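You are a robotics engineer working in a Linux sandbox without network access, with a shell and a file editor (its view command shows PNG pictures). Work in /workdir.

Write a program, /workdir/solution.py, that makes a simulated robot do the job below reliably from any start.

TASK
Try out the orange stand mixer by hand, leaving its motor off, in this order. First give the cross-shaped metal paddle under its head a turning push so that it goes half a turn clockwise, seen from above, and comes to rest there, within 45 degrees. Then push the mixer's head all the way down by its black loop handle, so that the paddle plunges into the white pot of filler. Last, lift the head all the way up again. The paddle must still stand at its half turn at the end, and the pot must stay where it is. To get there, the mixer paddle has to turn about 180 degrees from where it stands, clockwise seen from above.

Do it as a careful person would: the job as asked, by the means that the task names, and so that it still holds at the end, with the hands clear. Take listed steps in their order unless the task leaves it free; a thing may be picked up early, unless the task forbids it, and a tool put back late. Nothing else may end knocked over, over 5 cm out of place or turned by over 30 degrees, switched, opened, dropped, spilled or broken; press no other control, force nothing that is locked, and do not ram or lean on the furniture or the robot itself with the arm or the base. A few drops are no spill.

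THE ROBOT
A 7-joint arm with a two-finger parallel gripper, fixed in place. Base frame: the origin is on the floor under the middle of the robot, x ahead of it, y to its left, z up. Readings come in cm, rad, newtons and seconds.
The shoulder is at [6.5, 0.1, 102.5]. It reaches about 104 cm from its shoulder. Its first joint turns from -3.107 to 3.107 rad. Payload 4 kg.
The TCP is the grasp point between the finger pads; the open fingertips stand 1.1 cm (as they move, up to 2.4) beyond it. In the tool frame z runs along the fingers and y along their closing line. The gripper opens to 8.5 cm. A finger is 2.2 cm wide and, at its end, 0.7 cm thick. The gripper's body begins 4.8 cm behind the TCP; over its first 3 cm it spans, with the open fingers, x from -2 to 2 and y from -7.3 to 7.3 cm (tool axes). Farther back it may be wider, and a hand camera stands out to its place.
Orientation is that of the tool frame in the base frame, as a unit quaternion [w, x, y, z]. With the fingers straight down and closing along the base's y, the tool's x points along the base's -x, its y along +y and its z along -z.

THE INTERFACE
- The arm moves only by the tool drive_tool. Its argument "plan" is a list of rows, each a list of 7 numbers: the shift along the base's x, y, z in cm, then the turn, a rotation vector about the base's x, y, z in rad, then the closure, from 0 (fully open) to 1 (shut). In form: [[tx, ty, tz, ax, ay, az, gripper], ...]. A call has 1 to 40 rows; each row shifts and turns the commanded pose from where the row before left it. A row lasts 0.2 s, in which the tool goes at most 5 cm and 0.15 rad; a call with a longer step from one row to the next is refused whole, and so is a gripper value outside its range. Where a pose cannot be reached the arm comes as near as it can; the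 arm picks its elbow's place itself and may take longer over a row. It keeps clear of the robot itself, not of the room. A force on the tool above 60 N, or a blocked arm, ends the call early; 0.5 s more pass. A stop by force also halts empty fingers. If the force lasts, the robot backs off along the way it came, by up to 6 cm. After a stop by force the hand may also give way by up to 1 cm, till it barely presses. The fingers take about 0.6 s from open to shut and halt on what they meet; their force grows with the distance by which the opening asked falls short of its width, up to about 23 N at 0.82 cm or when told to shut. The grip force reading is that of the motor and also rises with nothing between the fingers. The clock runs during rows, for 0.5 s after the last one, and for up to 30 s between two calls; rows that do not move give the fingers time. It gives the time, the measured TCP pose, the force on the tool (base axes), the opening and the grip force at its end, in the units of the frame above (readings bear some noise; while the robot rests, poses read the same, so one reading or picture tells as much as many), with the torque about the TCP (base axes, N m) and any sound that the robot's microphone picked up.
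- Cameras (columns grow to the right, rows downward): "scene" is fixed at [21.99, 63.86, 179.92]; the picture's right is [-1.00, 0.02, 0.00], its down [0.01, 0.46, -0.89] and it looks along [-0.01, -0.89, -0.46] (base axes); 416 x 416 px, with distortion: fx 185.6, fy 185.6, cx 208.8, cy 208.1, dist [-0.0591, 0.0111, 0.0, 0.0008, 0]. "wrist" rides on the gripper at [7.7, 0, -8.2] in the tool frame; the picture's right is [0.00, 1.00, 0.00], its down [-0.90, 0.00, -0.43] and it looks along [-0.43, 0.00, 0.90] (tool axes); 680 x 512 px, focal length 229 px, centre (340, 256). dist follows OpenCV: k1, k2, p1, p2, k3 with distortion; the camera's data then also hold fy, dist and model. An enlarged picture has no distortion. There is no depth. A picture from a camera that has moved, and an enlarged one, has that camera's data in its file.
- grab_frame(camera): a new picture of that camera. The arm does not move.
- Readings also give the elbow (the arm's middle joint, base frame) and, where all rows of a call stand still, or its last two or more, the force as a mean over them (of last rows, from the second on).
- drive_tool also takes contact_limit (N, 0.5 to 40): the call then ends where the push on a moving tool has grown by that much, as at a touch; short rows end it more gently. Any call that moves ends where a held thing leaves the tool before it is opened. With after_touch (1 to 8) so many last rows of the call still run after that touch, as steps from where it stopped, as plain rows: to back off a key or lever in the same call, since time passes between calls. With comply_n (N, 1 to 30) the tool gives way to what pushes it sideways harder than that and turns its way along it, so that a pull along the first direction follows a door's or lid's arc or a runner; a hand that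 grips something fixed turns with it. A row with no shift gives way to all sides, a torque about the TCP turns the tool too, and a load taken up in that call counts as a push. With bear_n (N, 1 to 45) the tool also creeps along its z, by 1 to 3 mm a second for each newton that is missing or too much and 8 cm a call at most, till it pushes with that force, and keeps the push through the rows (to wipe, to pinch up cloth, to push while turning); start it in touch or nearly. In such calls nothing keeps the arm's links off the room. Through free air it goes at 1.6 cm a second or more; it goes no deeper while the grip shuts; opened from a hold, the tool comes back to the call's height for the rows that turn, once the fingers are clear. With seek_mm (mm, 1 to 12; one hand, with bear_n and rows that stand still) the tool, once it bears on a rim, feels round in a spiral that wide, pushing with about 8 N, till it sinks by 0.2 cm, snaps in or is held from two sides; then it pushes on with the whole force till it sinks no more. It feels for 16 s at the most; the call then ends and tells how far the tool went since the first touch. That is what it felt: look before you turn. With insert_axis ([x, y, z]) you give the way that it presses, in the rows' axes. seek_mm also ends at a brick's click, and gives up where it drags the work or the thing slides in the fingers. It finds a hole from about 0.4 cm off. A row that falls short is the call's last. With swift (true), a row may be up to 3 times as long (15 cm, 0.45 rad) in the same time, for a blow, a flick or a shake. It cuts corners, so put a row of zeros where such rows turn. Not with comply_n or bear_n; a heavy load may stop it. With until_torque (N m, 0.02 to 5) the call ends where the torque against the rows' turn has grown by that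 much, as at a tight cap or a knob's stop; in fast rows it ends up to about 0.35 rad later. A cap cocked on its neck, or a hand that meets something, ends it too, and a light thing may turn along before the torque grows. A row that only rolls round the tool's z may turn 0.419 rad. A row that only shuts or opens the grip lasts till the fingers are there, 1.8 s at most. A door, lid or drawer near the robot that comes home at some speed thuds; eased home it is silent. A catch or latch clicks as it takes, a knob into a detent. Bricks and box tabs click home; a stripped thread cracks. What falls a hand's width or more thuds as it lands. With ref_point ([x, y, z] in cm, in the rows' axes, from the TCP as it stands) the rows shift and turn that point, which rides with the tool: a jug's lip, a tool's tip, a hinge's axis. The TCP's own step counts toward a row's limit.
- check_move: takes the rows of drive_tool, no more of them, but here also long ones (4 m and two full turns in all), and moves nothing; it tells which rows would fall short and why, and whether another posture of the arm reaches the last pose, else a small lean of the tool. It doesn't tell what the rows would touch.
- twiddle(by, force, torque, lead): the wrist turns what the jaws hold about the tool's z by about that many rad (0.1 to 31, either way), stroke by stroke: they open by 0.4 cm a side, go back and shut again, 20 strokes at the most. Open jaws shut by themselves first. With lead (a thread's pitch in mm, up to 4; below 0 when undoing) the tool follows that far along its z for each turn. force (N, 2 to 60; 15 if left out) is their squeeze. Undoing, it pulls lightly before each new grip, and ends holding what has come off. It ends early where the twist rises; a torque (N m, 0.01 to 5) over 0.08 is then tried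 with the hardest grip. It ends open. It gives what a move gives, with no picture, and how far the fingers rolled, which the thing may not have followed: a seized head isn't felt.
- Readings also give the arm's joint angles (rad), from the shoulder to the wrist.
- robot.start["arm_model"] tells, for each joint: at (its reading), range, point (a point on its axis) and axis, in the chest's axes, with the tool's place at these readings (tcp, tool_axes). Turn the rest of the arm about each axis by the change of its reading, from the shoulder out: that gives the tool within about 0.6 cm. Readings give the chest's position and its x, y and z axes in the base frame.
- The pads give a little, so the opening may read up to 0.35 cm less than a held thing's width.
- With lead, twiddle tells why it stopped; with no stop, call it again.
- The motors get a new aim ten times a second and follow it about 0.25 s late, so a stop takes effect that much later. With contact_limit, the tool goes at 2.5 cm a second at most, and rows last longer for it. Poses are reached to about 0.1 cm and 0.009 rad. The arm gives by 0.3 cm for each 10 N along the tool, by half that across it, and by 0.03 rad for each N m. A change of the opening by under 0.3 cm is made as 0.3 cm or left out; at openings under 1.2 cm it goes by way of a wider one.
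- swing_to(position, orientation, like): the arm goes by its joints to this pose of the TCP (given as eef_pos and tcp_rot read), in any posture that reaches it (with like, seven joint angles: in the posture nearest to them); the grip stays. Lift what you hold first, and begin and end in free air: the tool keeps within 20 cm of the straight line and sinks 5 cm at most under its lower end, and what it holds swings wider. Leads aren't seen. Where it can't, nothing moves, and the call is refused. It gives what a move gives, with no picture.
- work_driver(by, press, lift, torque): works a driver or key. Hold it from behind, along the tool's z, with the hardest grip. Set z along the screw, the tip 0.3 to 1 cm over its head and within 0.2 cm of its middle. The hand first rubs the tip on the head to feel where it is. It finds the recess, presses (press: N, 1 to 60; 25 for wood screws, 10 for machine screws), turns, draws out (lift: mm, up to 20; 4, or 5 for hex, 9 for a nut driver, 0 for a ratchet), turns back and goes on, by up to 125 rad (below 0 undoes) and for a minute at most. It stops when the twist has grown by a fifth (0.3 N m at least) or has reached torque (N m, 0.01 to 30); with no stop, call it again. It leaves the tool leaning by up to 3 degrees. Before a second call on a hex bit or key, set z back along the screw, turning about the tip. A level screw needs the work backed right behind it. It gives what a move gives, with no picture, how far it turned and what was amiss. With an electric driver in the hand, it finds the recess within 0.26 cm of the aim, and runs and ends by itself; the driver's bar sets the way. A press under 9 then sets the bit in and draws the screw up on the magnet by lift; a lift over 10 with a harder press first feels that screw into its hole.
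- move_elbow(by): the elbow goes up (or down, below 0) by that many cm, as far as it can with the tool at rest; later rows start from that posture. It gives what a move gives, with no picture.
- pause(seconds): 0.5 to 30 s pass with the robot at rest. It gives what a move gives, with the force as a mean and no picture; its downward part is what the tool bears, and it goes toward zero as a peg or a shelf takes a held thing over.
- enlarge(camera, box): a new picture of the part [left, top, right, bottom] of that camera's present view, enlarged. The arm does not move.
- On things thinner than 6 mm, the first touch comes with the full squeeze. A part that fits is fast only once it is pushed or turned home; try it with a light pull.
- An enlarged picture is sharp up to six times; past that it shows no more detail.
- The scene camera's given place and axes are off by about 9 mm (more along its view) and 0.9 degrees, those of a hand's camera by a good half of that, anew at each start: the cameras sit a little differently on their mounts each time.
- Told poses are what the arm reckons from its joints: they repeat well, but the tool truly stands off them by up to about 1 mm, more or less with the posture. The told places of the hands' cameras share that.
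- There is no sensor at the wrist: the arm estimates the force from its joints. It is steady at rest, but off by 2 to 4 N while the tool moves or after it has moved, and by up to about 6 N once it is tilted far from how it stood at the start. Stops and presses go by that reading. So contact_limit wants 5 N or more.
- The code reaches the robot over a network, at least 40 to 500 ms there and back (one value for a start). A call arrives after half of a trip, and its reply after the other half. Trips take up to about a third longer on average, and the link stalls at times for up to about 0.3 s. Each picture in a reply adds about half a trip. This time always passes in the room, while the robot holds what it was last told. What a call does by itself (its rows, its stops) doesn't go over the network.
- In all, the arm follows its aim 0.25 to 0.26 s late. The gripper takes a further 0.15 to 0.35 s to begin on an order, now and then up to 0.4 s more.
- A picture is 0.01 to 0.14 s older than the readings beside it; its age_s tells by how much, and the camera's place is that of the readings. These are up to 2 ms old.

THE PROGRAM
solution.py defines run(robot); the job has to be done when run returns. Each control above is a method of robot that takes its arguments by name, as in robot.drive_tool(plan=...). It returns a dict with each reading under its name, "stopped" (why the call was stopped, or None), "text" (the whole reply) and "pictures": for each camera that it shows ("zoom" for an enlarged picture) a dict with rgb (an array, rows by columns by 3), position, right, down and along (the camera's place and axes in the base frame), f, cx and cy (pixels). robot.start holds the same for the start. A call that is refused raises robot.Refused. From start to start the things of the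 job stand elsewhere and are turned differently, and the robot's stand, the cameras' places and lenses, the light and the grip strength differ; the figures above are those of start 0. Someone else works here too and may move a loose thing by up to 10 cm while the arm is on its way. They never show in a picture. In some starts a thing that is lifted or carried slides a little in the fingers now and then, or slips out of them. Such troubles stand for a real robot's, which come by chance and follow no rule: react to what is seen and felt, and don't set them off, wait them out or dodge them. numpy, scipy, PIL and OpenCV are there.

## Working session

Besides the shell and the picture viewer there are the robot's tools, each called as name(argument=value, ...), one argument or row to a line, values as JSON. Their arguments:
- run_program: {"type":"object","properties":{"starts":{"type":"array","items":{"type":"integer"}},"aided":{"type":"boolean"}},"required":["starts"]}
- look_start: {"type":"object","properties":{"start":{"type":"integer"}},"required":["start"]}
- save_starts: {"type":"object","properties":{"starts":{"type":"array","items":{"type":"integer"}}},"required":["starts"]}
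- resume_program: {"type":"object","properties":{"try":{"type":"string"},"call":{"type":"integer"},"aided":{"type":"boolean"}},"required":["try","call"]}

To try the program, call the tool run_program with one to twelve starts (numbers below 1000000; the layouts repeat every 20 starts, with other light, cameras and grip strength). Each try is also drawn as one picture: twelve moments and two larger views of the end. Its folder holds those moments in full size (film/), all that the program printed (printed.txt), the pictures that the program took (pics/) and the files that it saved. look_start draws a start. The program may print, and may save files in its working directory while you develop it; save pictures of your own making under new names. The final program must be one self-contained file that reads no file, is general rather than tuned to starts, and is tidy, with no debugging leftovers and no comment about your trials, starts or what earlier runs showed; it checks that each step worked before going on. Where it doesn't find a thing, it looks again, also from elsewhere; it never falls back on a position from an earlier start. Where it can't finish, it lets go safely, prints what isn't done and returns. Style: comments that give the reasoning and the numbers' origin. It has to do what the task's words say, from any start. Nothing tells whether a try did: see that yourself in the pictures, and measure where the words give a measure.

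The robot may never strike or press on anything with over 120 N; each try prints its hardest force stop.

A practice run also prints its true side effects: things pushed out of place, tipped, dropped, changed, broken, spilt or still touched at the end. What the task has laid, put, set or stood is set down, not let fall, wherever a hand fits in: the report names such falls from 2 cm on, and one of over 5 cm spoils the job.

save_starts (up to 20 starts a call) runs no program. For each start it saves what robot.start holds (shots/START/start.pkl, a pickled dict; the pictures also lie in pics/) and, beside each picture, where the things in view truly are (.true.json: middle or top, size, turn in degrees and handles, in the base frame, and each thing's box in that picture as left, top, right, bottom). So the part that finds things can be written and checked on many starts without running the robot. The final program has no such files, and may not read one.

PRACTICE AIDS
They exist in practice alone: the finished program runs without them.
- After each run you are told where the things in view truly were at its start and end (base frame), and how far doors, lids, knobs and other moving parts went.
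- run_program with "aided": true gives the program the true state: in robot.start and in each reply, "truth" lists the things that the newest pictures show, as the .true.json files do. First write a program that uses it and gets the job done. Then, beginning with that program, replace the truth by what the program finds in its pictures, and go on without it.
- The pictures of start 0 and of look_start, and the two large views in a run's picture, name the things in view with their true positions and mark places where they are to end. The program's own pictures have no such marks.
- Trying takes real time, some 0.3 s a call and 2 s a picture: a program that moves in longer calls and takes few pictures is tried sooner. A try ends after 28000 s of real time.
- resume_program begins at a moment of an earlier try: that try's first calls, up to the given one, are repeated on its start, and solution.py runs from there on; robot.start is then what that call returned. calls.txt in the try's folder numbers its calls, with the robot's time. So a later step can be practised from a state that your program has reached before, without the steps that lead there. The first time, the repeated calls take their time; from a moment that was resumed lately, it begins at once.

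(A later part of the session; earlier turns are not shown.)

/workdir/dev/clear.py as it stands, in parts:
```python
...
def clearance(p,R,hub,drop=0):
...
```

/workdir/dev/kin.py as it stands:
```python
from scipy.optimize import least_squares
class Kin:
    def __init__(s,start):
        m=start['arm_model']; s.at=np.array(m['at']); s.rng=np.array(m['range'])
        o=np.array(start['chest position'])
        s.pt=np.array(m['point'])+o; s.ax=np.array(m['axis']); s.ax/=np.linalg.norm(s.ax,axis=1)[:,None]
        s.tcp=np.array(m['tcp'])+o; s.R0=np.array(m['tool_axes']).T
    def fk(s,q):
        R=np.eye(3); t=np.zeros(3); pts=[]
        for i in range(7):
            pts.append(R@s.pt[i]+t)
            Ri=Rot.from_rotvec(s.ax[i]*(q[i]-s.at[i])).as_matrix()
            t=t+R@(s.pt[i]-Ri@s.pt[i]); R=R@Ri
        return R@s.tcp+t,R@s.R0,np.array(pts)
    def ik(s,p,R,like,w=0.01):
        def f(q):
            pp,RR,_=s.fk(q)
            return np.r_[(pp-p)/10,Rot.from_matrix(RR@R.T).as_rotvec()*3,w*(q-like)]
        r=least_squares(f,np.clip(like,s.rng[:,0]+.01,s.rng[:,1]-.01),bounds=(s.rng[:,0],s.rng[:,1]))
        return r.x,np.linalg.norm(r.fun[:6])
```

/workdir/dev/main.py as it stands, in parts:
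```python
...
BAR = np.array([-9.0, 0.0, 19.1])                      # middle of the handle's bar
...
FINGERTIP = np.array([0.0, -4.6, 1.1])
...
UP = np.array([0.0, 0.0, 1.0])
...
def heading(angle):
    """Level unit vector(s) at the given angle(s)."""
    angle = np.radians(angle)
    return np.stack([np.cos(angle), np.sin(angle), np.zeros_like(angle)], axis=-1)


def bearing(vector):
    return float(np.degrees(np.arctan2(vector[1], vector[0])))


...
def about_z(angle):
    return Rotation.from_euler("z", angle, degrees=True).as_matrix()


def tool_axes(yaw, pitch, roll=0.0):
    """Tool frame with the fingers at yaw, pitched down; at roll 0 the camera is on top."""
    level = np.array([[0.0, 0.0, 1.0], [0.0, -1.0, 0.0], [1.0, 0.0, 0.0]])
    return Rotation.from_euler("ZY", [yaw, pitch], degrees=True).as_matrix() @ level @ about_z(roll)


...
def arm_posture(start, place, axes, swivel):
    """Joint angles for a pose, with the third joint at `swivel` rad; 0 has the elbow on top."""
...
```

run_program(
  starts=[13,1,3],
)

```text
start 13: the program ran to its end; ended at 110 s after 44 calls; force stops 0; side effects: none; picture: runs/008_start13/film.png
truly, at the start (base frame, cm): mixer paddle middle [76.0, -40.0, 111.1], turned to 0.0 degrees (shut 0.0, open 360.0); mixer head middle [79.5, -40.0, 129.4], slid to 0.0 (shut 0.0, open 15.0); blue sleeved connector middle [60.0, -1.5, 88.9], turned -90.0 degrees; red sleeved connector middle [60.0, 11.0, 88.9], turned -90.0 degrees; filled pine block middle [60.0, -14.0, 89.0], turned -90.0 degrees; hot air switch middle [70.8, -10.5, 92.0], turned to 0.0 degrees (shut 0.0, open 90.0)
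truly, at the end (base frame, cm): mixer paddle middle [76.0, -40.0, 111.1], turned to 184.2 degrees (shut 0.0, open 360.0); mixer head middle [79.5, -40.0, 129.4], slid to 0.0 (shut 0.0, open 15.0); dust mask middle [55.0, -38.5, 91.2], turned -90.0 degrees; mixing pot middle [76.0, -40.0, 95.5], turned 0.0 degrees; mixer switch middle [68.3, -56.3, 93.2], turned to 0.0 degrees (shut 0.0, open 90.0); filled pine block middle [60.0, -14.0, 89.0], turned -90.0 degrees; hot air switch middle [70.8, -10.5, 92.0], turned to 0.0 degrees (shut 0.0, open 90.0); blue sleeved connector middle [60.0, -1.5, 88.9], turned -90.0 degrees
truly, parts that move: mixer paddle turns from 0 (shut) to 360 (open) degrees: 0 at the start, 0 to 184.2 on the way, 184.2 at the end; mixer head slides from 0 (shut) to 150 (open) mm: 0 at the start, 0 to 150 on the way, 0 at the end; hot air switch turns from 0 (shut) to 90 (open) degrees: 0 at the start, 0 to 0 on the way, 0 at the end; mixer switch turns from 0 (shut) to 90 (open) degrees: 0 at the start, 0 to 0 on the way, 0 at the end; third finishing bench drawer slides from 0 (shut) to 400 (open) mm: 0 at the start, 0 to 0 on the way, 0 at the end; shaker cover turns from 0 (shut) to 95 (open) degrees: -0 at the start, -0 to -0 on the way, -0 at the end; fourth finishing bench drawer slides from 0 (shut) to 400 (open) mm: 0 at the start, 0 to 0 on the way, 0 at the end; shaker cradle slides from -15 (shut) to 15 (open) mm: 0 at the start, 0 to 0 on the way, 0 at the end
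Done: the paddle stands 184 degrees clockwise, and the head went down and is up again.

start 1: the program ran to its end; ended at 112 s after 44 calls; force stops 0; side effects: none; picture: runs/008_start1/film.png
truly, at the start (base frame, cm): mixer paddle middle [71.0, -30.0, 111.1], turned to 0.0 degrees (shut 0.0, open 360.0); mixer head middle [74.5, -30.0, 129.4], slid to 0.0 (shut 0.0, open 15.0); filled pine block middle [55.0, -4.0, 89.0], turned -90.0 degrees; blue sleeved connector middle [55.0, 8.5, 88.9], turned -90.0 degrees; hot air switch middle [65.8, -0.5, 92.0], turned to 0.0 degrees (shut 0.0, open 90.0); red sleeved connector middle [55.0, 21.0, 88.9], turned -90.0 degrees; dust mask middle [50.0, -29.1, 91.2], turned -90.0 degrees
truly, at the end (base frame, cm): mixer paddle middle [71.0, -30.0, 111.1], turned to 179.2 degrees (shut 0.0, open 360.0); mixer head middle [74.5, -30.0, 129.4], slid to 0.0 (shut 0.0, open 15.0); dust mask middle [50.0, -29.1, 91.2], turned -90.0 degrees; mixing pot middle [71.0, -30.0, 95.5], turned 0.0 degrees; mixer switch middle [63.3, -46.3, 93.2], turned to 0.0 degrees (shut 0.0, open 90.0); filled pine block middle [55.0, -4.0, 89.0], turned -90.0 degrees; hot air switch middle [65.8, -0.5, 92.0], turned to 0.0 degrees (shut 0.0, open 90.0); blue sleeved connector middle [55.0, 8.5, 88.9], turned -90.0 degrees
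truly, parts that move: mixer paddle turns from 0 (shut) to 360 (open) degrees: 0 at the start, 0 to 179.2 on the way, 179.2 at the end; mixer head slides from 0 (shut) to 150 (open) mm: 0 at the start, 0 to 150 on the way, 0 at the end; hot air switch turns from 0 (shut) to 90 (open) degrees: 0 at the start, 0 to 0 on the way, 0 at the end; mixer switch turns from 0 (shut) to 90 (open) degrees: 0 at the start, 0 to 0 on the way, 0 at the end; third finishing bench drawer slides from 0 (shut) to 400 (open) mm: 0 at the start, 0 to 0 on the way, 0 at the end; shaker cover turns from 0 (shut) to 95 (open) degrees: -0 at the start, -0 to -0 on the way, -0 at the end; fourth finishing bench drawer slides from 0 (shut) to 400 (open) mm: 0 at the start, 0 to 0 on the way, 0 at the end; shaker cradle slides from -15 (shut) to 15 (open) mm: 0 at the start, 0 to 0 on the way, 0 at the end
Done: the paddle stands 179 degrees clockwise, and the head went down and is up again.

start 3: the program ran to its end; ended at 97 s after 44 calls; force stops 0; side effects: none; picture: runs/008_start3/film.png
truly, at the start (base frame, cm): mixer paddle middle [66.0, -35.0, 111.1], turned to 0.0 degrees (shut 0.0, open 360.0); mixer head middle [69.5, -35.0, 129.4], slid to 0.0 (shut 0.0, open 15.0); blue sleeved connector middle [50.0, 3.5, 88.9], turned -90.0 degrees; filled pine block middle [50.0, -9.0, 89.0], turned -90.0 degrees; hot air switch middle [60.8, -5.5, 92.0], turned to 0.0 degrees (shut 0.0, open 90.0); red sleeved connector middle [50.0, 16.0, 88.9], turned -90.0 degrees; dust mask middle [45.0, -38.0, 91.2], turned -90.0 degrees
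truly, at the end (base frame, cm): mixer paddle middle [66.0, -35.0, 111.1], turned to 178.9 degrees (shut 0.0, open 360.0); mixer head middle [69.5, -35.0, 129.4], slid to 0.0 (shut 0.0, open 15.0); dust mask middle [45.0, -38.0, 91.2], turned -90.0 degrees; mixing pot middle [66.0, -35.0, 95.5], turned 0.0 degrees; mixer switch middle [58.3, -51.3, 93.2], turned to 0.0 degrees (shut 0.0, open 90.0); filled pine block middle [50.0, -9.0, 89.0], turned -90.0 degrees; hot air switch middle [60.8, -5.5, 92.0], turned to 0.0 degrees (shut 0.0, open 90.0); blue sleeved connector middle [50.0, 3.5, 88.9], turned -90.0 degrees
truly, parts that move: mixer paddle turns from 0 (shut) to 360 (open) degrees: 0 at the start, 0 to 178.9 on the way, 178.9 at the end; mixer head slides from 0 (shut) to 150 (open) mm: 0 at the start, 0 to 150 on the way, 0 at the end; hot air switch turns from 0 (shut) to 90 (open) degrees: 0 at the start, 0 to 0 on the way, 0 at the end; mixer switch turns from 0 (shut) to 90 (open) degrees: 0 at the start, 0 to 0 on the way, 0 at the end; third finishing bench drawer slides from 0 (shut) to 400 (open) mm: 0 at the start, 0 to 0 on the way, 0 at the end; shaker cover turns from 0 (shut) to 95 (open) degrees: -0 at the start, -0 to -0 on the way, -0 at the end; fourth finishing bench drawer slides from 0 (shut) to 400 (open) mm: 0 at the start, 0 to 0 on the way, 0 at the end; shaker cradle slides from -15 (shut) to 15 (open) mm: 0 at the start, 0 to 0 on the way, 0 at the end
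Done: the paddle stands 179 degrees clockwise, and the head went down and is up again.
```

```bash
cd /workdir && cut -c1-190 runs/008_start1/moves.txt; for s in 13 3; do echo == $s; grep -E -B1 "^slide|^drop" runs/008_start$s/moves.txt | cut -c1-190; done
```

```text
     > swing 7.6 [42.05, -18.75, 139.98] q [ 0.23 -0.51  0.29  1.69  0.6   0.79 -0.45] el [-14.  -5. 139.] F [0.0, -3.6, -0.6] 
head 0.68 [ 71.36 -30.26 108.88] -3.08
     > swing 13.1 [53.86, -22.87, 110.84] q [-0.48  0.08  0.04  2.36  0.21 -0.56 -0.15] el [  9.  -2. 144.] F [-2.9, -1.1, 2.3] 
     > drive 16.6 [67.29, -22.29, 109.0] q [ 0.15  0.58  0.11  1.64 -1.64 -1.02  0.99] el [ 29.   3. 138.] F [-1.6, 0.2, -1.9] 
view (array([ 70.8 , -30.31, 109.18]), 0.5) [0.62 0.2  0.59]
     > drive 21.6 [61.9, -29.68, 109.16] q [-1.56  0.71 -1.15  1.94  0.74 -0.23  0.03] el [  5. -27. 135.] F [-3.6, -4.3, 0.7] 
view (array([ 71.19, -30.29, 108.92]), 1.0) [0.52 0.18 0.5 ]
     > drive 26.5 [60.76, -29.95, 112.2] q [-1.66  0.91 -1.6   1.81  1.38  0.36  1.06] el [  2. -33. 129.] F [-1.9, -1.8, -1.5] 
view (array([ 71.44, -29.91, 108.88]), 1.0) [0.59 0.19 0.47]
calib [ 70.93 -30.05 108.85   0.23  -0.32   0.13] 0.39 0.11 [0.  0.5 0.5]
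     > drive 30.4 [64.09, -36.5, 110.63] q [-1.61  1.03 -1.43  1.66  0.83  0.15  0.21] el [  4. -36. 125.] F [-2.0, -2.3, -1.4] 
     > move_ 35.9 [64.09, -36.4, 110.62] q [-1.51  0.76 -1.02  1.67 -1.26  0.29  2.08] el [  7. -29. 133.] F [-0.9, -2.4, 0.9] 
     > drive 38.8 [68.9, -36.54, 109.03] q [-1.38  0.84 -1.    1.57 -1.25  0.22  2.08] el [ 11. -31. 131.] F [-3.0, -4.1, -1.3] 
     > drive 41.8 [66.2, -34.01, 109.11] q [-1.43  1.17 -1.64  1.88 -0.78 -0.82  1.78] el [ 10. -38. 120.] F [-2.3, -2.9, -0.1] 
see (array([ 70.83, -30.  , 108.76]), 65.5) [0.45 0.18 0.43]
leg 180.83 25.33 True
     > drive 45.4 [66.16, -31.14, 109.08] q [-1.14  1.06 -1.56  1.91 -0.77 -1.37  1.46] el [ 20. -34. 123.] F [-1.1, -3.4, 0.4] 
see (array([ 70.85, -29.96, 108.84]), 19.5) [0.5  0.15 0.46]
leg 120.83 71.33 True
     > drive 49.0 [67.45, -29.72, 108.94] q [-0.79  1.06 -1.42  1.67 -0.86 -1.75  1.32] el [ 31. -27. 124.] F [-0.5, -2.7, -0.5] 
see (array([ 70.84, -29.87, 108.93]), 55.0) [0.4  0.18 0.46]
leg 60.83 125.83 True
     > drive 52.3 [68.25, -29.85, 109.14] q [-0.52  0.98 -1.07  1.33 -1.11 -1.79  1.21] el [ 36. -18. 126.] F [-0.5, -1.5, -0.4] 
see (array([ 70.86, -29.88, 108.94]), 1.5) [0.54 0.18 0.52]
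leg 6.67 179.33 True
     > drive 54.5 [66.99, -24.27, 110.91] q [-0.38  0.87 -0.93  1.36 -1.28 -1.78  1.15] el [ 35. -13. 130.] F [-0.7, -0.4, 0.2] 
     > drive 56.0 [65.48, -22.86, 108.86] q [-0.65  0.73 -1.05  1.83 -1.13 -1.48  1.04] el [ 28. -17. 134.] F [-1.0, -3.7, -2.3] 
see (array([ 70.94, -30.  , 108.92]), 1.5) [0.66 0.16 0.56]
     > drive 57.6 [65.58, -22.9, 108.86] q [-0.65  0.73 -1.06  1.84 -1.13 -1.47  1.04] el [ 27. -17. 134.] F [-1.3, -4.2, -2.9] 
pot [0.   0.08 0.  ] ('pot', 0.69335747, 0.19376886)
     > drive 60.6 [52.89, -29.07, 110.85] q [-1.93  0.85 -1.55  2.09 -0.35 -0.08  1.25] el [ -6. -29. 131.] F [-0.8, -1.9, 0.0] 
     > drive 64.2 [53.99, -29.14, 127.99] q [-2.01  0.84 -1.77  1.96  0.49 -0.13  1.9 ] el [ -8. -27. 131.] F [-3.6, -4.6, 0.3] 
     > drive 68.1 [62.04, -29.53, 127.92] q [-1.73  0.8  -1.58  1.81  0.37 -0.18  2.  ] el [ -0. -29. 132.] F [-0.6, -3.4, -0.6] 
     > move_ 72.3 [62.05, -29.54, 127.98] q [-1.25  0.29 -0.52  1.82  1.13 -0.78  0.76] el [  9. -11. 143.] F [-1.4, -3.1, -1.1] 
     > drive 74.3 [62.04, -29.56, 127.96] q [-1.25  0.29 -0.53  1.82  1.13 -0.78  0.76] el [  9. -11. 143.] F [-1.0, -2.9, -1.2] 
     > drive 80.6 [62.07, -29.55, 114.61] q [-1.16  0.53 -0.44  2.03  0.88 -1.    1.26] el [ 14. -19. 139.] F [-3.6, -4.5, 10.2] 
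slide 1.66 [-3.6, -4.5, 10.2] 1.76
     > drive 84.8 [62.07, -29.55, 112.96] q [-1.15  0.56 -0.42  2.05  0.87 -1.03  1.31] el [ 15. -21. 138.] F [-2.8, -3.2, 1.3] stopped in row 17: the force on the tool changed by as much 
slide end 0.01 [-2.8, -3.2, 1.3] 1.76
     > drive 90.9 [62.07, -29.57, 126.27] q [-1.21  0.3  -0.47  1.85  1.1  -0.81  0.81] el [ 10. -12. 143.] F [-3.0, -0.6, -4.4] 
slide 1.68 [-3.0, -0.6, -4.4] 1.76
     > drive 95.0 [62.08, -29.56, 127.98] q [-1.21  0.28 -0.47  1.82  1.14 -0.79  0.74] el [  9. -11. 143.] F [-2.4, -1.1, -0.2] stopped in row 17: the force on the tool changed by as much 
slide end -0.03 [-2.4, -1.1, -0.2] 1.76
     > drive 96.9 [62.03, -29.59, 127.97] q [-1.21  0.28 -0.46  1.83  1.13 -0.8   0.75] el [  9. -11. 143.] F [-2.2, -2.6, 0.7] 
     > drive 98.5 [53.94, -29.16, 127.99] q [-1.36  0.15 -0.39  1.97  1.24 -1.01  0.67] el [  7.  -6. 144.] F [1.1, -3.4, -0.2] 
     > drive 102.0 [52.07, -28.97, 129.93] q [-1.41  0.1  -0.37  1.96  1.3  -1.04 -1.01] el [  6.  -4. 144.] F [-0.2, -2.5, 0.0] 
drop 0.73 [ 71.44 -30.15 108.91]
     > drive 105.7 [52.97, -29.1, 110.77] q [-1.34  0.3  -0.41  2.1   1.35 -0.8  -0.74] el [  8. -12. 143.] F [-0.9, -1.3, 1.2] 
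     > drive 107.6 [61.96, -29.53, 108.89] q [-1.15  0.46 -0.46  1.95  1.15 -0.62 -0.61] el [ 13. -17. 140.] F [0.5, -2.9, -1.3] 
see (array([ 70.86, -30.09, 108.87]), 1.5) [0.47 0.19 0.44]
     > drive 109.2 [61.93, -29.66, 108.86] q [-1.16  0.46 -0.46  1.95  1.17 -0.61 -0.63] el [ 13. -17. 140.] F [-1.4, -2.9, 0.3] 
pot [-0.08  0.    0.  ] ('pot', 0.7782957, 0.21637198)
     > drive 111.5 [52.86, -28.95, 110.85] q [-1.35  0.29 -0.43  2.11  1.33 -0.79 -0.74] el [  8. -12. 143.] F [-2.2, -2.0, -0.8] 
== 13
     > drive 79.2 [67.11, -39.13, 114.76] q [-0.12  1.32  1.71  1.75 -2.89  1.8   3.05] el [ 46.  -6. 112.] F [4.2, 0.3, 10.5] 
slide 1.74 [4.2, 0.3, 10.5] 1.75
     > drive 83.3 [67.13, -39.13, 113.01] q [-0.12  1.36  1.7   1.77 -2.93  1.81  3.05] el [ 47.  -6. 111.] F [2.7, 1.8, 3.5] stopped in row 17: the force on the tool changed by as much 
slide end -0.01 [2.7, 1.8, 3.5] 1.75
     > drive 89.7 [67.09, -39.11, 126.77] q [-0.13  1.15  1.87  1.58 -2.75  1.73  2.88] el [ 44.  -6. 119.] F [0.2, 3.0, -5.1] 
slide 1.25 [0.2, 3.0, -5.1] 1.75
     > drive 93.1 [67.12, -39.12, 128.02] q [-0.13  1.13  1.87  1.56 -2.73  1.72  2.86] el [ 44.  -6. 120.] F [1.3, 2.3, -0.9] stopped in row 13: the force on the tool changed by as much 
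slide end -0.0 [1.3, 2.3, -0.9] 1.75
--
     > drive 100.3 [57.02, -38.14, 129.98] q [-0.14  0.64  1.49  1.74 -2.21  1.66  1.74] el [ 31.  -5. 136.] F [1.7, 2.2, 1.1] 
drop 0.75 [ 75.83 -39.58 109.02]
== 3
     > drive 68.2 [56.96, -34.35, 114.95] q [-0.85  0.48  0.22  2.03  1.03 -1.32  0.97] el [ 19. -15. 140.] F [0.5, -1.8, 13.3] 
slide 1.95 [0.5, -1.8, 13.3] 1.76
     > drive 72.6 [56.97, -34.33, 112.96] q [-0.86  0.53  0.22  2.05  1.01 -1.36  1.02] el [ 19. -16. 139.] F [0.5, -2.6, 5.0] stopped in row 19: the force on the tool changed by as much 
slide end -0.04 [0.5, -2.6, 5.0] 1.76
     > drive 78.7 [56.99, -34.33, 126.77] q [-0.84  0.27  0.23  1.85  1.2  -1.12  0.61] el [ 13.  -9. 143.] F [-1.2, -1.6, -1.9] 
slide 1.23 [-1.2, -1.6, -1.9] 1.76
     > drive 82.1 [56.98, -34.34, 127.96] q [-0.83  0.26  0.23  1.83  1.22 -1.1   0.57] el [ 13.  -8. 143.] F [-0.3, -3.9, 2.7] stopped in row 14: the force on the tool changed by as much 
slide end 0.04 [-0.3, -3.9, 2.7] 1.76
--
     > drive 88.8 [47.02, -33.75, 129.94] q [-1.    0.13  0.29  1.93  1.38 -1.29 -1.08] el [  8.  -5. 144.] F [1.0, -2.7, 3.4] 
drop 0.73 [ 66.41 -35.31 108.66]
```

View /workdir/runs/008_start1/film.png

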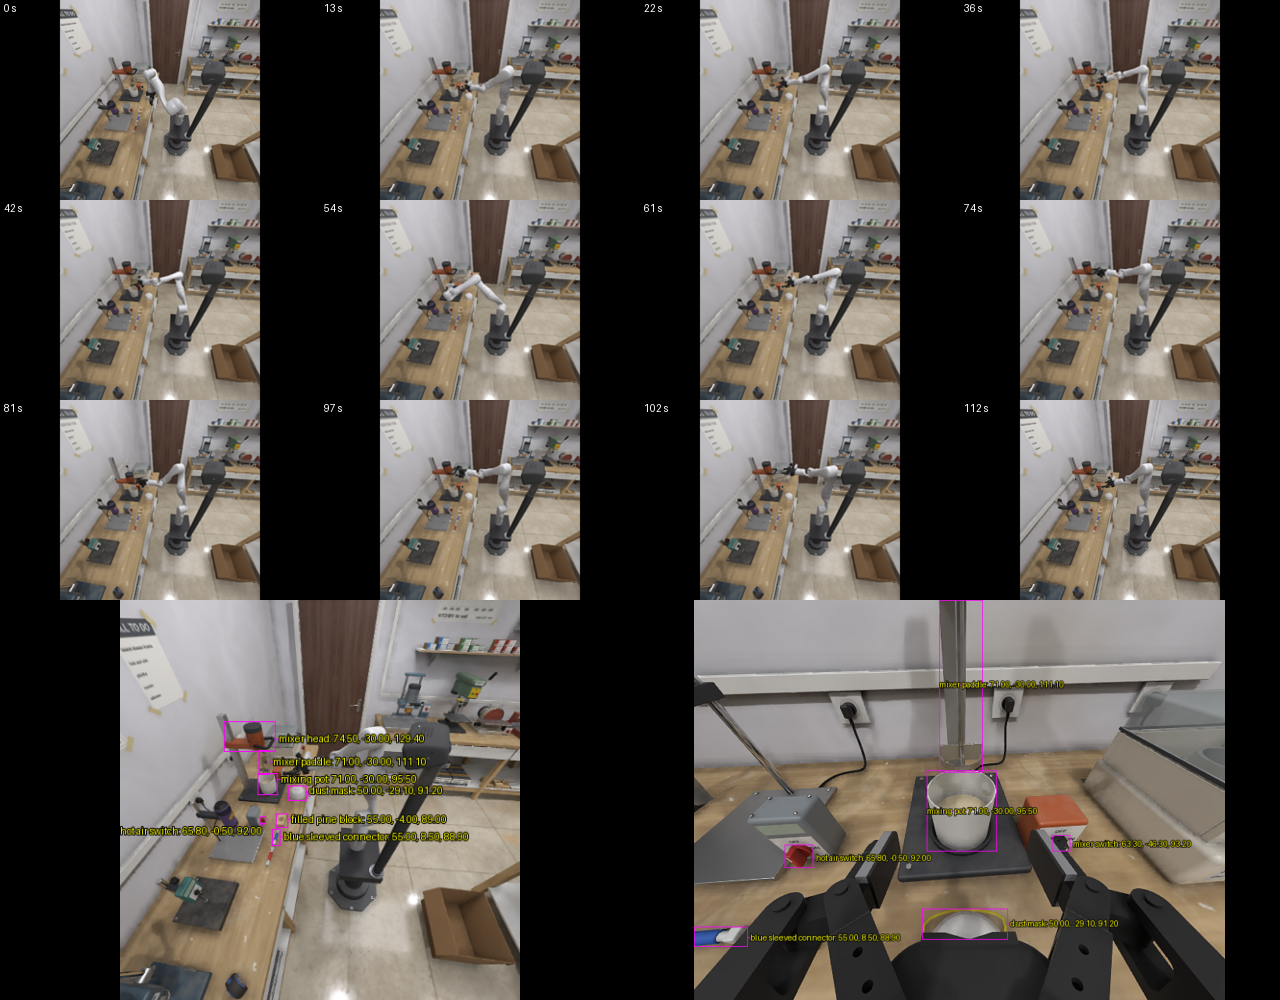

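```bash
cd /workdir && cut -c1-150 runs/008_start13/moves.txt | head -48; echo; grep ">" runs/008_start3/moves.txt | cut -c1-130 | head -22; python3 - <<'E'
import pickle
for s in (13,1,3):
    L=pickle.load(open(f'runs/008_start{s}/log.pkl','rb'))
    for n,k,r in L:
        if n=='move_elbow': print(s, r['text'][:300].replace('\n',' | '))
E
```

```text
     > swing 9.6 [39.67, -23.34, 139.99] q [ 0.06 -0.5   0.29  1.69  0.53  0.76 -0.38] el [-14.  -2. 140.] F [0.4, 2.1, 1.1] 
head 0.61 [ 75.77 -39.47 109.3 ] -5.75
     > swing 14.8 [58.9, -30.68, 111.25] q [-0.56  0.24  0.02  2.13  0.19 -0.49 -0.14] el [ 14.  -6. 143.] F [1.7, 2.3, 3.8] 
     > drive 17.9 [72.11, -31.26, 109.32] q [ 0.16  0.72  0.43  1.41 -1.83 -0.77  1.18] el [ 34.   4. 134.] F [1.3, 2.8, 0.6] 
view (array([ 76.22, -39.59, 109.31]), 0.0) [0.65 0.21 0.61]
     > drive 23.0 [67.28, -38.68, 109.29] q [-1.48  0.92 -1.2   1.61  0.65  0.    0.24] el [  8. -33. 128.] F [0.7, 2.6, 1.6] 
view (array([ 75.77, -39.61, 109.26]), 0.5) [0.5  0.16 0.55]
     > drive 27.9 [66.2, -38.56, 112.48] q [-1.52  1.04 -1.55  1.51  1.21  0.46  1.38] el [  7. -36. 124.] F [1.8, 2.4, 0.8] 
view (array([ 75.58, -39.71, 108.73]), 0.0) [0.6  0.22 0.55]
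calib [ 76.   -40.   108.92  -0.37  -0.08  -0.43] 0.39 0.03 [0.  0.5 0. ]
     > drive 31.8 [68.95, -46.28, 110.53] q [-1.47  1.18 -1.47  1.25  0.68  0.4   0.52] el [  9. -39. 119.] F [2.1, 2.6, 0.8] 
     > move_ 37.2 [68.96, -46.22, 110.64] q [-1.09  0.75 -0.29  1.28 -1.35  0.7   1.85] el [ 19. -26. 133.] F [2.0, 1.0, -0.1] 
     > drive 40.1 [73.74, -46.33, 109.07] q [-1.01  0.84 -0.29  1.18 -1.36  0.64  1.84] el [ 22. -27. 131.] F [0.8, 2.6, 1.2] 
     > drive 43.3 [71.16, -43.86, 109.06] q [-0.82  0.63 -0.16  1.56 -2.33  0.36  2.56] el [ 22. -18. 137.] F [3.7, 1.7, 1.3] 
see (array([ 75.98, -40.03, 108.9 ]), 61.0) [0.53 0.16 0.37]
leg 180.17 29.17 True
     > drive 46.9 [71.17, -40.98, 109.21] q [-0.02  0.66  0.72  1.66 -2.96  0.29  2.54] el [ 32.  -1. 136.] F [0.4, 0.4, 1.2] 
see (array([ 75.93, -40.01, 108.94]), 17.0) [0.51 0.19 0.49]
leg 120.17 73.17 True
     > drive 50.5 [72.52, -39.39, 109.08] q [ 0.33  0.96  1.19  1.44 -3.03 -0.17  2.1 ] el [ 39.  10. 126.] F [0.3, 2.0, 0.7] 
see (array([ 75.94, -40.  , 108.96]), 55.5) [0.46 0.16 0.45]
leg 60.17 124.67 True
     > drive 53.9 [73.33, -39.82, 109.12] q [ 0.2   1.04  1.01  1.02 -2.72 -0.77  1.71] el [ 42.   7. 123.] F [-0.4, 1.0, 1.7] 
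see (array([ 75.96, -39.98, 108.97]), 86.0) [0.53 0.17 0.58]
leg 4.83 184.17 True
     > drive 55.9 [72.24, -34.11, 110.97] q [ 0.31  0.97  0.97  1.09 -2.61 -0.84  1.64] el [ 40.  10. 126.] F [2.0, 0.9, 0.7] 
     > drive 57.5 [70.95, -32.55, 108.9] q [ 0.49  0.88  1.2   1.63 -2.36 -0.09  1.48] el [ 35.  15. 129.] F [1.2, 1.3, 0.0] 
see (array([ 75.95, -39.97, 108.95]), 86.0) [0.66 0.15 0.6 ]
     > drive 59.0 [70.92, -32.57, 108.91] q [ 0.49  0.88  1.2   1.63 -2.37 -0.09  1.48] el [ 35.  15. 129.] F [1.0, 1.9, 0.4] 
pot [0.08 0.08 0.  ] ('pot', 0.6972427, 0.23786625)
     > drive 62.2 [58.09, -38.15, 110.91] q [-0.25  0.69  1.19  1.85 -1.99  1.48  2.01] el [ 32.  -8. 135.] F [1.5, 2.0, 0.5] 
     > drive 65.8 [59.1, -38.26, 128.04] q [-0.14  0.96  1.79  1.74 -2.53  1.88  3.06] el [ 40.  -6. 126.] F [2.6, 2.2, -0.4] 
     > drive 69.7 [67.11, -39.12, 128.06] q [-0.11  1.02  1.74  1.56 -2.6   1.66  2.99] el [ 42.  -5. 124.] F [2.1, 1.8, 2.5] 
     > move_ 70.9 [67.12, -39.1, 128.05] q [-0.1   0.97  1.67  1.56 -2.54  1.62  3.05] el [ 41.  -5. 126.] F [3.3, 0.8, 3.5] 
     > drive 72.9 [67.1, -39.11, 128.02] q [-0.1   0.97  1.67  1.56 -2.54  1.62  3.05] el [ 41.  -5. 126.] F [2.7, 0.9, 3.7] 
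     > drive 79.2 [67.11, -39.13, 114.76] q [-0.12  1.32  1.71  1.75 -2.89  1.8   3.05] el [ 46.  -6. 112.] F [4.2, 0.3, 10.5] 
slide 1.74 [4.2, 0.3, 10.5] 1.75
     > drive 83.3 [67.13, -39.13, 113.01] q [-0.12  1.36  1.7   1.77 -2.93  1.81  3.05] el [ 47.  -6. 111.] F [2.7, 1.8, 3.5] stopped in row 17: the f
slide end -0.01 [2.7, 1.8, 3.5] 1.75
     > drive 89.7 [67.09, -39.11, 126.77] q [-0.13  1.15  1.87  1.58 -2.75  1.73  2.88] el [ 44.  -6. 119.] F [0.2, 3.0, -5.1] 
slide 1.25 [0.2, 3.0, -5.1] 1.75
     > drive 93.1 [67.12, -39.12, 128.02] q [-0.13  1.13  1.87  1.56 -2.73  1.72  2.86] el [ 44.  -6. 120.] F [1.3, 2.3, -0.9] stopped in row 13: the 
slide end -0.0 [1.3, 2.3, -0.9] 1.75
     > drive 95.0 [67.12, -39.1, 128.04] q [-0.13  1.13  1.87  1.56 -2.73  1.72  2.86] el [ 44.  -6. 120.] F [1.4, 2.0, 0.5] 
     > drive 96.7 [59.13, -38.29, 128.0] q [-0.17  1.08  1.91  1.75 -2.68  1.95  2.91] el [ 43.  -8. 122.] F [2.6, 1.3, 2.3] 
     > drive 100.3 [57.02, -38.14, 129.98] q [-0.14  0.64  1.49  1.74 -2.21  1.66  1.74] el [ 31.  -5. 136.] F [1.7, 2.2, 1.1] 
drop 0.75 [ 75.83 -39.58 109.02]
     > drive 103.8 [58.09, -38.24, 110.83] q [-0.17  0.86  1.45  1.86 -2.11  1.68  1.91] el [ 38.  -6. 129.] F [0.8, 1.4, 2.9] 

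     > swing 9.5 [40.04, -22.63, 140.0] q [ 0.06 -0.5   0.29  1.7   0.53  0.75 -0.38] el [-14.  -2. 140.] F [0.9, -2.4, 3.4] 
     > swing 14.6 [49.73, -26.55, 110.36] q [-0.51  0.05  0.12  2.42  0.24 -0.59 -0.16] el [  8.  -2. 145.] F [1.4, -1.9, 5.3] 
     > drive 17.1 [62.57, -27.45, 108.43] q [ 0.17  0.51  0.29  1.82 -1.54 -0.87  0.87] el [ 26.   3. 139.] F [-0.4, -1.4, 3.5] 
     > drive 21.2 [56.7, -34.76, 108.76] q [-1.06  0.43 -0.09  1.94  1.34 -0.87 -0.79] el [ 14. -15. 141.] F [1.1, -1.0, 3.5] 
     > drive 25.0 [55.69, -34.73, 111.66] q [-0.99  0.33 -0.01  1.84  1.63 -0.81  0.42] el [ 13. -12. 142.] F [2.2, -2.1, 3.0] 
     > drive 28.5 [59.11, -41.33, 110.64] q [-1.07  0.55 -0.03  1.65  1.54 -0.95 -1.02] el [ 16. -19. 139.] F [-0.7, -0.2, 2.9] 
     > move_ 29.4 [59.1, -41.3, 110.64] q [-1.07  0.54 -0.03  1.65  1.54 -0.95 -1.02] el [ 16. -19. 138.] F [-0.5, 0.1, 3.0] 
     > drive 32.2 [63.81, -41.4, 109.2] q [-1.    0.62 -0.04  1.57  1.51 -0.88 -1.03] el [ 19. -21. 137.] F [0.6, -3.1, 3.2] 
     > drive 34.9 [61.21, -38.97, 109.1] q [-0.8   0.43  0.01  1.93  0.81 -0.6  -0.58] el [ 18. -13. 141.] F [1.5, -3.1, 2.6] 
     > drive 38.1 [61.09, -36.02, 109.06] q [-0.19  0.38  0.39  2.03 -0.17 -0.48 -0.03] el [ 22.  -4. 141.] F [0.9, -1.8, 4.7] 
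     > drive 41.2 [62.58, -34.52, 109.11] q [ 0.43  0.64  0.99  1.85 -1.34 -0.31  0.61] el [ 30.  10. 136.] F [1.2, -1.5, 4.8] 
     > drive 44.0 [63.33, -34.74, 109.01] q [ 0.35  0.75  0.81  1.55 -2.09 -0.71  1.2 ] el [ 34.   9. 133.] F [0.1, -1.2, 4.2] 
     > drive 45.9 [62.06, -29.24, 110.93] q [ 0.48  0.69  0.82  1.59 -2.12 -0.82  1.22] el [ 30.  12. 135.] F [0.5, -0.9, 2.7] 
     > drive 47.7 [60.63, -27.77, 108.86] q [ 0.6   0.54  1.    2.02 -1.13 -0.4   0.44] el [ 25.  12. 138.] F [1.0, -1.9, 4.8] 
     > drive 48.9 [60.66, -27.74, 108.86] q [ 0.6   0.54  1.    2.02 -1.13 -0.4   0.44] el [ 25.  12. 138.] F [1.0, -1.7, 4.8] 
     > drive 52.4 [47.99, -33.69, 110.95] q [-0.98  0.29  0.28  2.08  1.46 -1.13 -0.83] el [ 12. -11. 143.] F [0.6, -2.1, 4.2] 
     > drive 55.8 [49.02, -33.88, 128.11] q [-0.95  0.16  0.3   1.94  1.33 -1.25  0.55] el [ 10.  -6. 144.] F [0.5, -2.2, 1.2] 
     > drive 59.6 [57.0, -34.35, 127.92] q [-0.83  0.26  0.24  1.82  1.23 -1.11  0.56] el [ 13.  -8. 143.] F [-0.4, -2.3, 3.9] 
     > move_ 60.5 [57.0, -34.35, 127.93] q [-0.83  0.26  0.24  1.82  1.22 -1.11  0.56] el [ 13.  -8. 143.] F [-0.3, -2.3, 4.0] 
     > drive 62.2 [56.98, -34.34, 127.93] q [-0.83  0.26  0.24  1.83  1.22 -1.11  0.57] el [ 13.  -8. 143.] F [0.7, -2.0, 6.5] 
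     > drive 68.2 [56.96, -34.35, 114.95] q [-0.85  0.48  0.22  2.03  1.03 -1.32  0.97] el [ 19. -15. 140.] F [0.5, -1.8, 13.3] 
     > drive 72.6 [56.97, -34.33, 112.96] q [-0.86  0.53  0.22  2.05  1.01 -1.36  1.02] el [ 19. -16. 139.] F [0.5, -2.6, 5.0] sto
13 t: 37.2 | eef_pos: [68.96, -46.22, 110.64] | tcp_rot: [0.008, 0.812, -0.012, 0.584] | force: [2.0, 1.0, -0.1] | torque: [-0.1, 0.36, -0.27] | width: 8.5 | grip_force: 0.1 | joint angles: [-1.087, 0.752, -0.293, 1.276, -1.349, 0.703, 1.852] | elbow: [18.81, -25.59, 133.3] | chest position: [0.01, -0.02, 102.47] | chest 
13 t: 70.9 | eef_pos: [67.12, -39.1, 128.05] | tcp_rot: [0.525, 0.526, 0.473, 0.474] | force: [3.3, 0.8, 3.5] | torque: [0.0, 0.78, -0.27] | width: 8.5 | grip_force: 0.1 | joint angles: [-0.105, 0.967, 1.667, 1.56, -2.541, 1.62, 3.054] | elbow: [40.69, -4.9, 125.81] | out of reach, approached as far as the arm can: row 
1 t: 35.9 | eef_pos: [64.09, -36.4, 110.62] | tcp_rot: [0.003, 0.809, 0.0, 0.588] | force: [-0.9, -2.4, 0.9] | torque: [-0.1, 0.14, 0.54] | width: 8.53 | grip_force: 0.1 | joint angles: [-1.506, 0.764, -1.025, 1.665, -1.26, 0.286, 2.079] | elbow: [7.01, -28.71, 133.21] | out of reach, approached as far as the arm can: 
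1 t: 72.3 | eef_pos: [62.05, -29.54, 127.98] | tcp_rot: [0.514, 0.512, 0.486, 0.488] | force: [-1.4, -3.1, -1.1] | torque: [-0.13, -0.39, 0.25] | width: 8.53 | grip_force: 0.2 | joint angles: [-1.253, 0.29, -0.524, 1.824, 1.134, -0.775, 0.761] | elbow: [9.1, -11.3, 142.9] | out of reach, approached as far as the arm ca
3 t: 29.4 | eef_pos: [59.1, -41.3, 110.64] | tcp_rot: [0.004, 0.809, -0.007, 0.588] | force: [-0.5, 0.1, 3.0] | torque: [0.25, -0.05, -0.1] | width: 8.51 | grip_force: 0.1 | joint angles: [-1.066, 0.543, -0.026, 1.651, 1.536, -0.948, -1.021] | elbow: [16.02, -19.27, 138.49] | out of reach, approached as far as the arm 
3 t: 60.5 | eef_pos: [57.0, -34.35, 127.93] | tcp_rot: [0.513, 0.516, 0.484, 0.486] | force: [-0.3, -2.3, 4.0] | torque: [0.35, 0.09, 0.31] | width: 8.51 | grip_force: 0.0 | joint angles: [-0.831, 0.257, 0.239, 1.824, 1.223, -1.107, 0.564] | elbow: [12.91, -8.41, 143.11] | out of reach, approached as far as the arm can
```

```bash
cd /workdir && cat > dev/t11.py <<'E'
exec(open('dev/main.py').read()); exec(open('dev/common.py').read()); exec(open('dev/kin.py').read())
np.set_printoptions(precision=2,suppress=True,linewidth=200)
def jac(k,q):
    R=np.eye(3); t=np.zeros(3); P=[];A=[]
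    for i in range(7):
        P.append(R@k.pt[i]+t); A.append(R@k.ax[i])
        Ri=Rot.from_rotvec(k.ax[i]*(q[i]-k.at[i])).as_matrix()
        t=t+R@(k.pt[i]-Ri@k.pt[i]); R=R@Ri
    p=R@k.tcp+t; A=np.array(A)
    return p,R@k.R0,np.vstack([np.cross(A,p-np.array(P)).T/100,A.T])
def track(k,q,rows,home=None,gain=0.0,W=np.ones(7),sub=2):
    p,R,_=jac(k,q); qs=[]
    for r in rows:
        for _ in range(sub):
            p=p+np.array(r[:3])/sub; R=Rot.from_rotvec(np.array(r[3:6])/sub).as_matrix()@R
            for it in range(3):
                pp,RR,J=jac(k,q); e=np.r_[(p-pp)/100,Rot.from_matrix(R@RR.T).as_rotvec()]
                Ji=(W[:,None]*J.T)@np.linalg.inv(J@(W[:,None]*J.T)+1e-6*np.eye(6))
                dq=Ji@e
                if home is not None and it==0: dq=dq+gain*(np.eye(7)-Ji@J)@(home-q)
                q=np.clip(q+dq,*k.rng.T)
            qs.append(q)
    return np.array(qs)
if __name__=='__main__':
  for s in (13,1,3):
    st=pickle.load(open(f'shots/{s}/start.pkl','rb')); k=Kin(st)
    L=pickle.load(open(f'runs/008_start{s}/log.pkl','rb')); last=st; print('==',s)
    for n,kw,r in L:
        if n=='drive_tool' and len(kw['plan'])>4 and r['t']<66:
            q0=np.array(last['joint angles']); q1=np.array(r['joint angles'])
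            print(len(kw['plan']),round(r['t']-last['t'],1),'real',q1[[0,2,4,5]],'pinv',track(k,q0,kw['plan'])[-1][[0,2,4,5]],'home',track(k,q0,kw['plan'],k.at,0.003)[-1][[0,2,4,5]])
        if 'joint angles' in r: last=r
E
python3 dev/t11.py
```

```text
== 13
7 3.1 real [ 0.16  0.43 -1.83 -0.77] pinv [ 0.19  0.49 -1.87 -0.74] home [ 0.21  0.53 -1.9  -0.72]
10 5.1 real [-1.48 -1.2   0.65  0.  ] pinv [-1.48 -1.19  1.18 -0.02] home [-1.47 -1.19  1.23 -0.02]
14 4.9 real [-1.52 -1.55  1.21  0.46] pinv [-1.51 -1.55  1.23  0.46] home [-1.51 -1.5   1.15  0.41]
13 3.9 real [-1.47 -1.47  0.68  0.4 ] pinv [-1.47 -1.46  0.67  0.38] home [-1.47 -1.41  0.54  0.36]
11 2.9 real [-1.01 -0.29 -1.36  0.64] pinv [-1.01 -0.29 -1.35  0.64] home [-0.97 -0.21 -1.41  0.68]
11 3.2 real [-0.82 -0.16 -2.33  0.36] pinv [-0.84 -0.19 -2.34  0.36] home [-0.79 -0.11 -2.3   0.38]
11 3.6 real [-0.02  0.72 -2.96  0.29] pinv [-0.04  0.67 -3.05  0.29] home [-0.04  0.68 -3.05  0.29]
11 3.6 real [ 0.33  1.19 -3.03 -0.17] pinv [ 0.32  1.2  -3.05 -0.17] home [ 0.32  1.2  -3.05 -0.17]
10 3.4 real [ 0.2   1.01 -2.72 -0.77] pinv [ 0.26  1.25 -3.05 -0.74] home [ 0.25  1.22 -3.   -0.74]
8 3.2 real [-0.25  1.19 -1.99  1.48] pinv [-0.2   1.31 -2.03  1.56] home [-0.2   1.3  -2.03  1.55]
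14 3.6 real [-0.14  1.79 -2.53  1.88] pinv [-0.13  1.75 -2.49  1.85] home [-0.13  1.75 -2.49  1.85]
== 1
7 3.5 real [ 0.15  0.11 -1.64 -1.02] pinv [ 0.15  0.1  -1.64 -1.03] home [ 0.12  0.07 -1.62 -1.04]
10 5.0 real [-1.56 -1.15  0.74 -0.23] pinv [-1.21 -0.54  1.17 -0.58] home [-1.24 -0.58  1.16 -0.56]
14 4.9 real [-1.66 -1.6   1.38  0.36] pinv [-1.66 -1.6   1.41  0.35] home [-1.66 -1.6   1.41  0.35]
13 3.9 real [-1.61 -1.43  0.83  0.15] pinv [-1.61 -1.44  0.84  0.16] home [-1.61 -1.44  0.85  0.17]
11 2.9 real [-1.38 -1.   -1.25  0.22] pinv [-1.38 -0.99 -1.25  0.23] home [-1.39 -1.03 -1.18  0.2 ]
11 3.0 real [-1.43 -1.64 -0.78 -0.82] pinv [-1.42 -1.63 -0.79 -0.81] home [-1.43 -1.54 -0.76 -0.73]
11 3.6 real [-1.14 -1.56 -0.77 -1.37] pinv [-1.13 -1.56 -0.77 -1.38] home [-1.12 -1.41 -0.82 -1.25]
11 3.6 real [-0.79 -1.42 -0.86 -1.75] pinv [-0.8  -1.42 -0.86 -1.74] home [-0.77 -1.28 -0.96 -1.63]
10 3.3 real [-0.52 -1.07 -1.11 -1.79] pinv [-0.56 -1.31 -0.9  -1.94] home [-0.54 -1.2  -1.   -1.87]
8 3.0 real [-1.93 -1.55 -0.35 -0.08] pinv [-1.93 -1.55 -0.3  -0.09] home [-1.93 -1.54 -0.17 -0.09]
14 3.6 real [-2.01 -1.77  0.49 -0.13] pinv [-2.   -1.78  0.43 -0.12] home [-2.01 -1.77  0.57 -0.13]
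== 3
7 2.5 real [ 0.17  0.29 -1.54 -0.87] pinv [ 0.06  0.12 -1.51 -0.95] home [ 0.11  0.19 -1.52 -0.92]
10 4.1 real [-1.06 -0.09  1.34 -0.87] pinv [-1.13 -0.17  1.34 -0.84] home [-1.07 -0.1   1.33 -0.87]
14 3.8 real [-0.99 -0.01  1.63 -0.81] pinv [-1.   -0.02  1.64 -0.8 ] home [-0.91  0.1   1.62 -0.84]
13 3.5 real [-1.07 -0.03  1.54 -0.95] pinv [-1.05 -0.01  1.54 -0.95] home [-0.99  0.09  1.51 -1.  ]
10 2.8 real [-1.   -0.04  1.51 -0.88] pinv [-1.   -0.04  1.5  -0.88] home [-0.95  0.03  1.48 -0.91]
11 2.7 real [-0.8   0.01  0.81 -0.6 ] pinv [-0.8   0.01  0.83 -0.6 ] home [-0.77  0.05  0.84 -0.62]
11 3.2 real [-0.19  0.39 -0.17 -0.48] pinv [-0.18  0.41 -0.19 -0.49] home [-0.17  0.42 -0.18 -0.49]
11 3.1 real [ 0.43  0.99 -1.34 -0.31] pinv [ 0.44  1.02 -1.31 -0.3 ] home [ 0.46  1.05 -1.3  -0.27]
9 2.8 real [ 0.35  0.81 -2.09 -0.71] pinv [ 0.35  0.8  -2.09 -0.71] home [ 0.35  0.81 -2.1  -0.7 ]
8 3.5 real [-0.98  0.28  1.46 -1.13] pinv [-0.79  0.52  1.45 -1.21] home [-0.77  0.54  1.45 -1.22]
14 3.4 real [-0.95  0.3   1.33 -1.25] pinv [-0.95  0.3   1.33 -1.26] home [-0.86  0.42  1.32 -1.29]
16 3.8 real [-0.83  0.24  1.23 -1.11] pinv [-0.83  0.24  1.22 -1.1 ] home [-0.73  0.36  1.21 -1.13]
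```

```bash
cd /workdir && cat > dev/t12.py <<'E'
import sys
__name__='x'; exec(open('dev/t11.py').read()); exec(open('dev/clear.py').read())
st=pickle.load(open('shots/0/start.pkl','rb')); k=Kin(st)
def rows_for(p,R,poses,step=2.0):
    rows=[]
    for p2,R2 in poses:
        sh,tu=p2-p,Rot.from_matrix(R2@R.T).as_rotvec(); c=int(max(np.linalg.norm(sh)/step,np.linalg.norm(tu)/.12))+1
        rows+=[np.append(sh,tu)/c]*c; p,R=p2,R2
    return rows
def sim(hub,facing,P,vp,lastyaw=-80,verbose=False):
    def view(yaw,distance=9,rise=0,pitch=vp,roll=0): return hub-distance*heading(yaw+facing)+rise*UP,tool_axes(yaw+facing,pitch,roll)
    def push(a):
        ax=tool_axes(facing+np.interp(a,(-10,250),(lastyaw,5)),P); return hub+2.1*heading(a+facing)-.15*UP-ax@FINGERTIP,ax
    q=np.array(arm_posture(st,*view(bearing(hub)-facing,19,2),0.0))
    ax=tool_axes(facing,0,-90); bar=hub+about_z(facing)@BAR
    p0,a0=push(240); p1,a1=push(0)
    seq=[('v1',[view(-60)]),('v2',[view(-30,7.5),view(0)]),('v3',[view(0,10,3,vp+7,-90)]),('pre',[(p0-5*a0[:,2],a0),(p0,a0)]),
      ('push',[push(a) for a in np.linspace(240,0,41)]),('out',[(p1-6*a1[:,2],a1),view(-50)]),('back',[view(0,18,2)]),('handle',[(bar-8*ax[:,2],ax),(bar,ax)]),
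      ('down',[(bar-15*UP,ax)]),('up',[(bar,ax)]),('off',[(bar-8*ax[:,2],ax),view(0,19,21,0),view(0,18,2),view(0),view(0,18,2)])]
    Q=[]; cl=[]
    for n,poses in seq:
        p,R,_=k.fk(q); qs=track(k,q,rows_for(p,R,poses),sub=1); q=qs[-1]; Q.append(qs)
        if n not in('down','up'):
          for qq in qs:
            f=k.fk(qq); c=clearance(f[0],f[1],hub); cl+=[(v,m,n) for m,v in c.items() if not(m[0]=='pads' and m[1] in('paddle','shaft','handle')) and not (m[0]=='links' and m[1] in('handle','paddle'))]
        if verbose: print('   ',n,q,k.fk(q)[2][3].round())
        if n=='handle': qh=q
    Q=np.vstack(Q); el=min(k.fk(x)[2][3][2] for x in Q)
    return 'q6max %.2f  |q3| %.2f margin %.2f elbow %.0f handle q3 %.2f q5 %.2f clr %.1f %s'%(Q[:,5].max(),abs(Q[:,2]).max(),np.minimum(Q-k.rng[:,0],k.rng[:,1]-Q).min(),el,qh[2],qh[4],min(cl)[0],min(cl)[1:])
for P,vp in eval(sys.argv[1]):
    print('push pitch',P,'view pitch',vp)
    for x,y in ((66,-30),(66,-40),(71,-35),(76,-30),(76,-40)):
        print(' ',x,y,sim(np.array([x,y,108.9]),-3,P,vp))
E
python3 dev/t12.py "[(18,18),(10,10),(5,5),(10,3),(0,0)]"
```

```text
push pitch 18 view pitch 18
  66 -30 q6max -0.50  |q3| 0.67 margin 0.09 elbow 136 handle q3 0.11 q5 1.18 clr 2.1 (('links', 'shaft'), 'push')
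  66 -40 q6max -0.41  |q3| 0.71 margin 0.21 elbow 133 handle q3 0.05 q5 1.31 clr 2.1 (('links', 'shaft'), 'push')
  71 -35 q6max -0.30  |q3| 0.95 margin 0.26 elbow 130 handle q3 0.20 q5 1.18 clr 2.1 (('links', 'shaft'), 'push')
  76 -30 q6max 1.12  |q3| 2.02 margin 0.32 elbow 107 handle q3 0.13 q5 1.06 clr 2.1 (('links', 'shaft'), 'push')
  76 -40 q6max 1.79  |q3| 1.62 margin 0.25 elbow 112 handle q3 -1.49 q5 2.53 clr 2.1 (('links', 'shaft'), 'push')
push pitch 10 view pitch 10
  66 -30 q6max -0.84  |q3| 0.24 margin 0.03 elbow 134 handle q3 0.15 q5 1.18 clr 2.5 (('links', 'shaft'), 'push')
  66 -40 q6max -0.76  |q3| 0.26 margin 0.11 elbow 133 handle q3 0.15 q5 1.29 clr 2.5 (('links', 'shaft'), 'push')
  71 -35 q6max -0.73  |q3| 0.35 margin 0.16 elbow 131 handle q3 0.23 q5 1.18 clr 2.5 (('links', 'shaft'), 'push')
  76 -30 q6max -0.67  |q3| 0.49 margin 0.23 elbow 127 handle q3 0.34 q5 1.05 clr 2.5 (('links', 'shaft'), 'push')
  76 -40 q6max -0.52  |q3| 0.68 margin 0.36 elbow 126 handle q3 0.29 q5 1.18 clr 2.5 (('links', 'shaft'), 'push')
push pitch 5 view pitch 5
  66 -30 q6max -0.96  |q3| 0.30 margin 0.02 elbow 133 handle q3 0.20 q5 1.18 clr 2.7 (('links', 'shaft'), 'push')
  66 -40 q6max -0.94  |q3| 0.27 margin 0.06 elbow 132 handle q3 0.21 q5 1.28 clr 2.7 (('links', 'shaft'), 'push')
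  71 -35 q6max -0.91  |q3| 0.33 margin 0.12 elbow 130 handle q3 0.28 q5 1.17 clr 2.7 (('links', 'shaft'), 'push')
  76 -30 q6max -0.86  |q3| 0.40 margin 0.19 elbow 126 handle q3 0.36 q5 1.05 clr 2.7 (('links', 'shaft'), 'push')
  76 -40 q6max -0.76  |q3| 0.38 margin 0.32 elbow 126 handle q3 0.33 q5 1.17 clr 2.7 (('links', 'shaft'), 'push')
push pitch 10 view pitch 3
  66 -30 q6max -0.84  |q3| 0.66 margin 0.02 elbow 134 handle q3 0.57 q5 1.17 clr 2.5 (('links', 'shaft'), 'push')
  66 -40 q6max -0.71  |q3| 0.73 margin 0.05 elbow 133 handle q3 0.68 q5 1.19 clr 2.5 (('links', 'shaft'), 'push')
  71 -35 q6max -0.66  |q3| 0.84 margin 0.10 elbow 130 handle q3 0.79 q5 1.10 clr 2.5 (('links', 'shaft'), 'push')
  76 -30 q6max -0.57  |q3| 0.98 margin 0.18 elbow 126 handle q3 0.93 q5 1.00 clr 2.5 (('links', 'shaft'), 'push')
  76 -40 q6max -0.25  |q3| 1.19 margin 0.31 elbow 124 handle q3 1.00 q5 0.97 clr 2.5 (('links', 'shaft'), 'push')
push pitch 0 view pitch 0
  66 -30 q6max -1.06  |q3| 0.39 margin 0.01 elbow 132 handle q3 0.30 q5 1.18 clr 2.9 (('body', 'gun'), 'out')
  66 -40 q6max -1.11  |q3| 0.35 margin 0.04 elbow 131 handle q3 0.29 q5 1.26 clr 2.9 (('body', 'gun'), 'out')
  71 -35 q6max -1.06  |q3| 0.39 margin 0.08 elbow 129 handle q3 0.34 q5 1.16 clr 2.9 (('body', 'gun'), 'out')
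  76 -30 q6max -0.93  |q3| 0.45 margin 0.16 elbow 125 handle q3 0.40 q5 1.05 clr 2.9 (('body', 'gun'), 'out')
  76 -40 q6max -0.93  |q3| 0.41 margin 0.29 elbow 125 handle q3 0.38 q5 1.16 clr 2.9 (('body', 'gun'), 'out')
```

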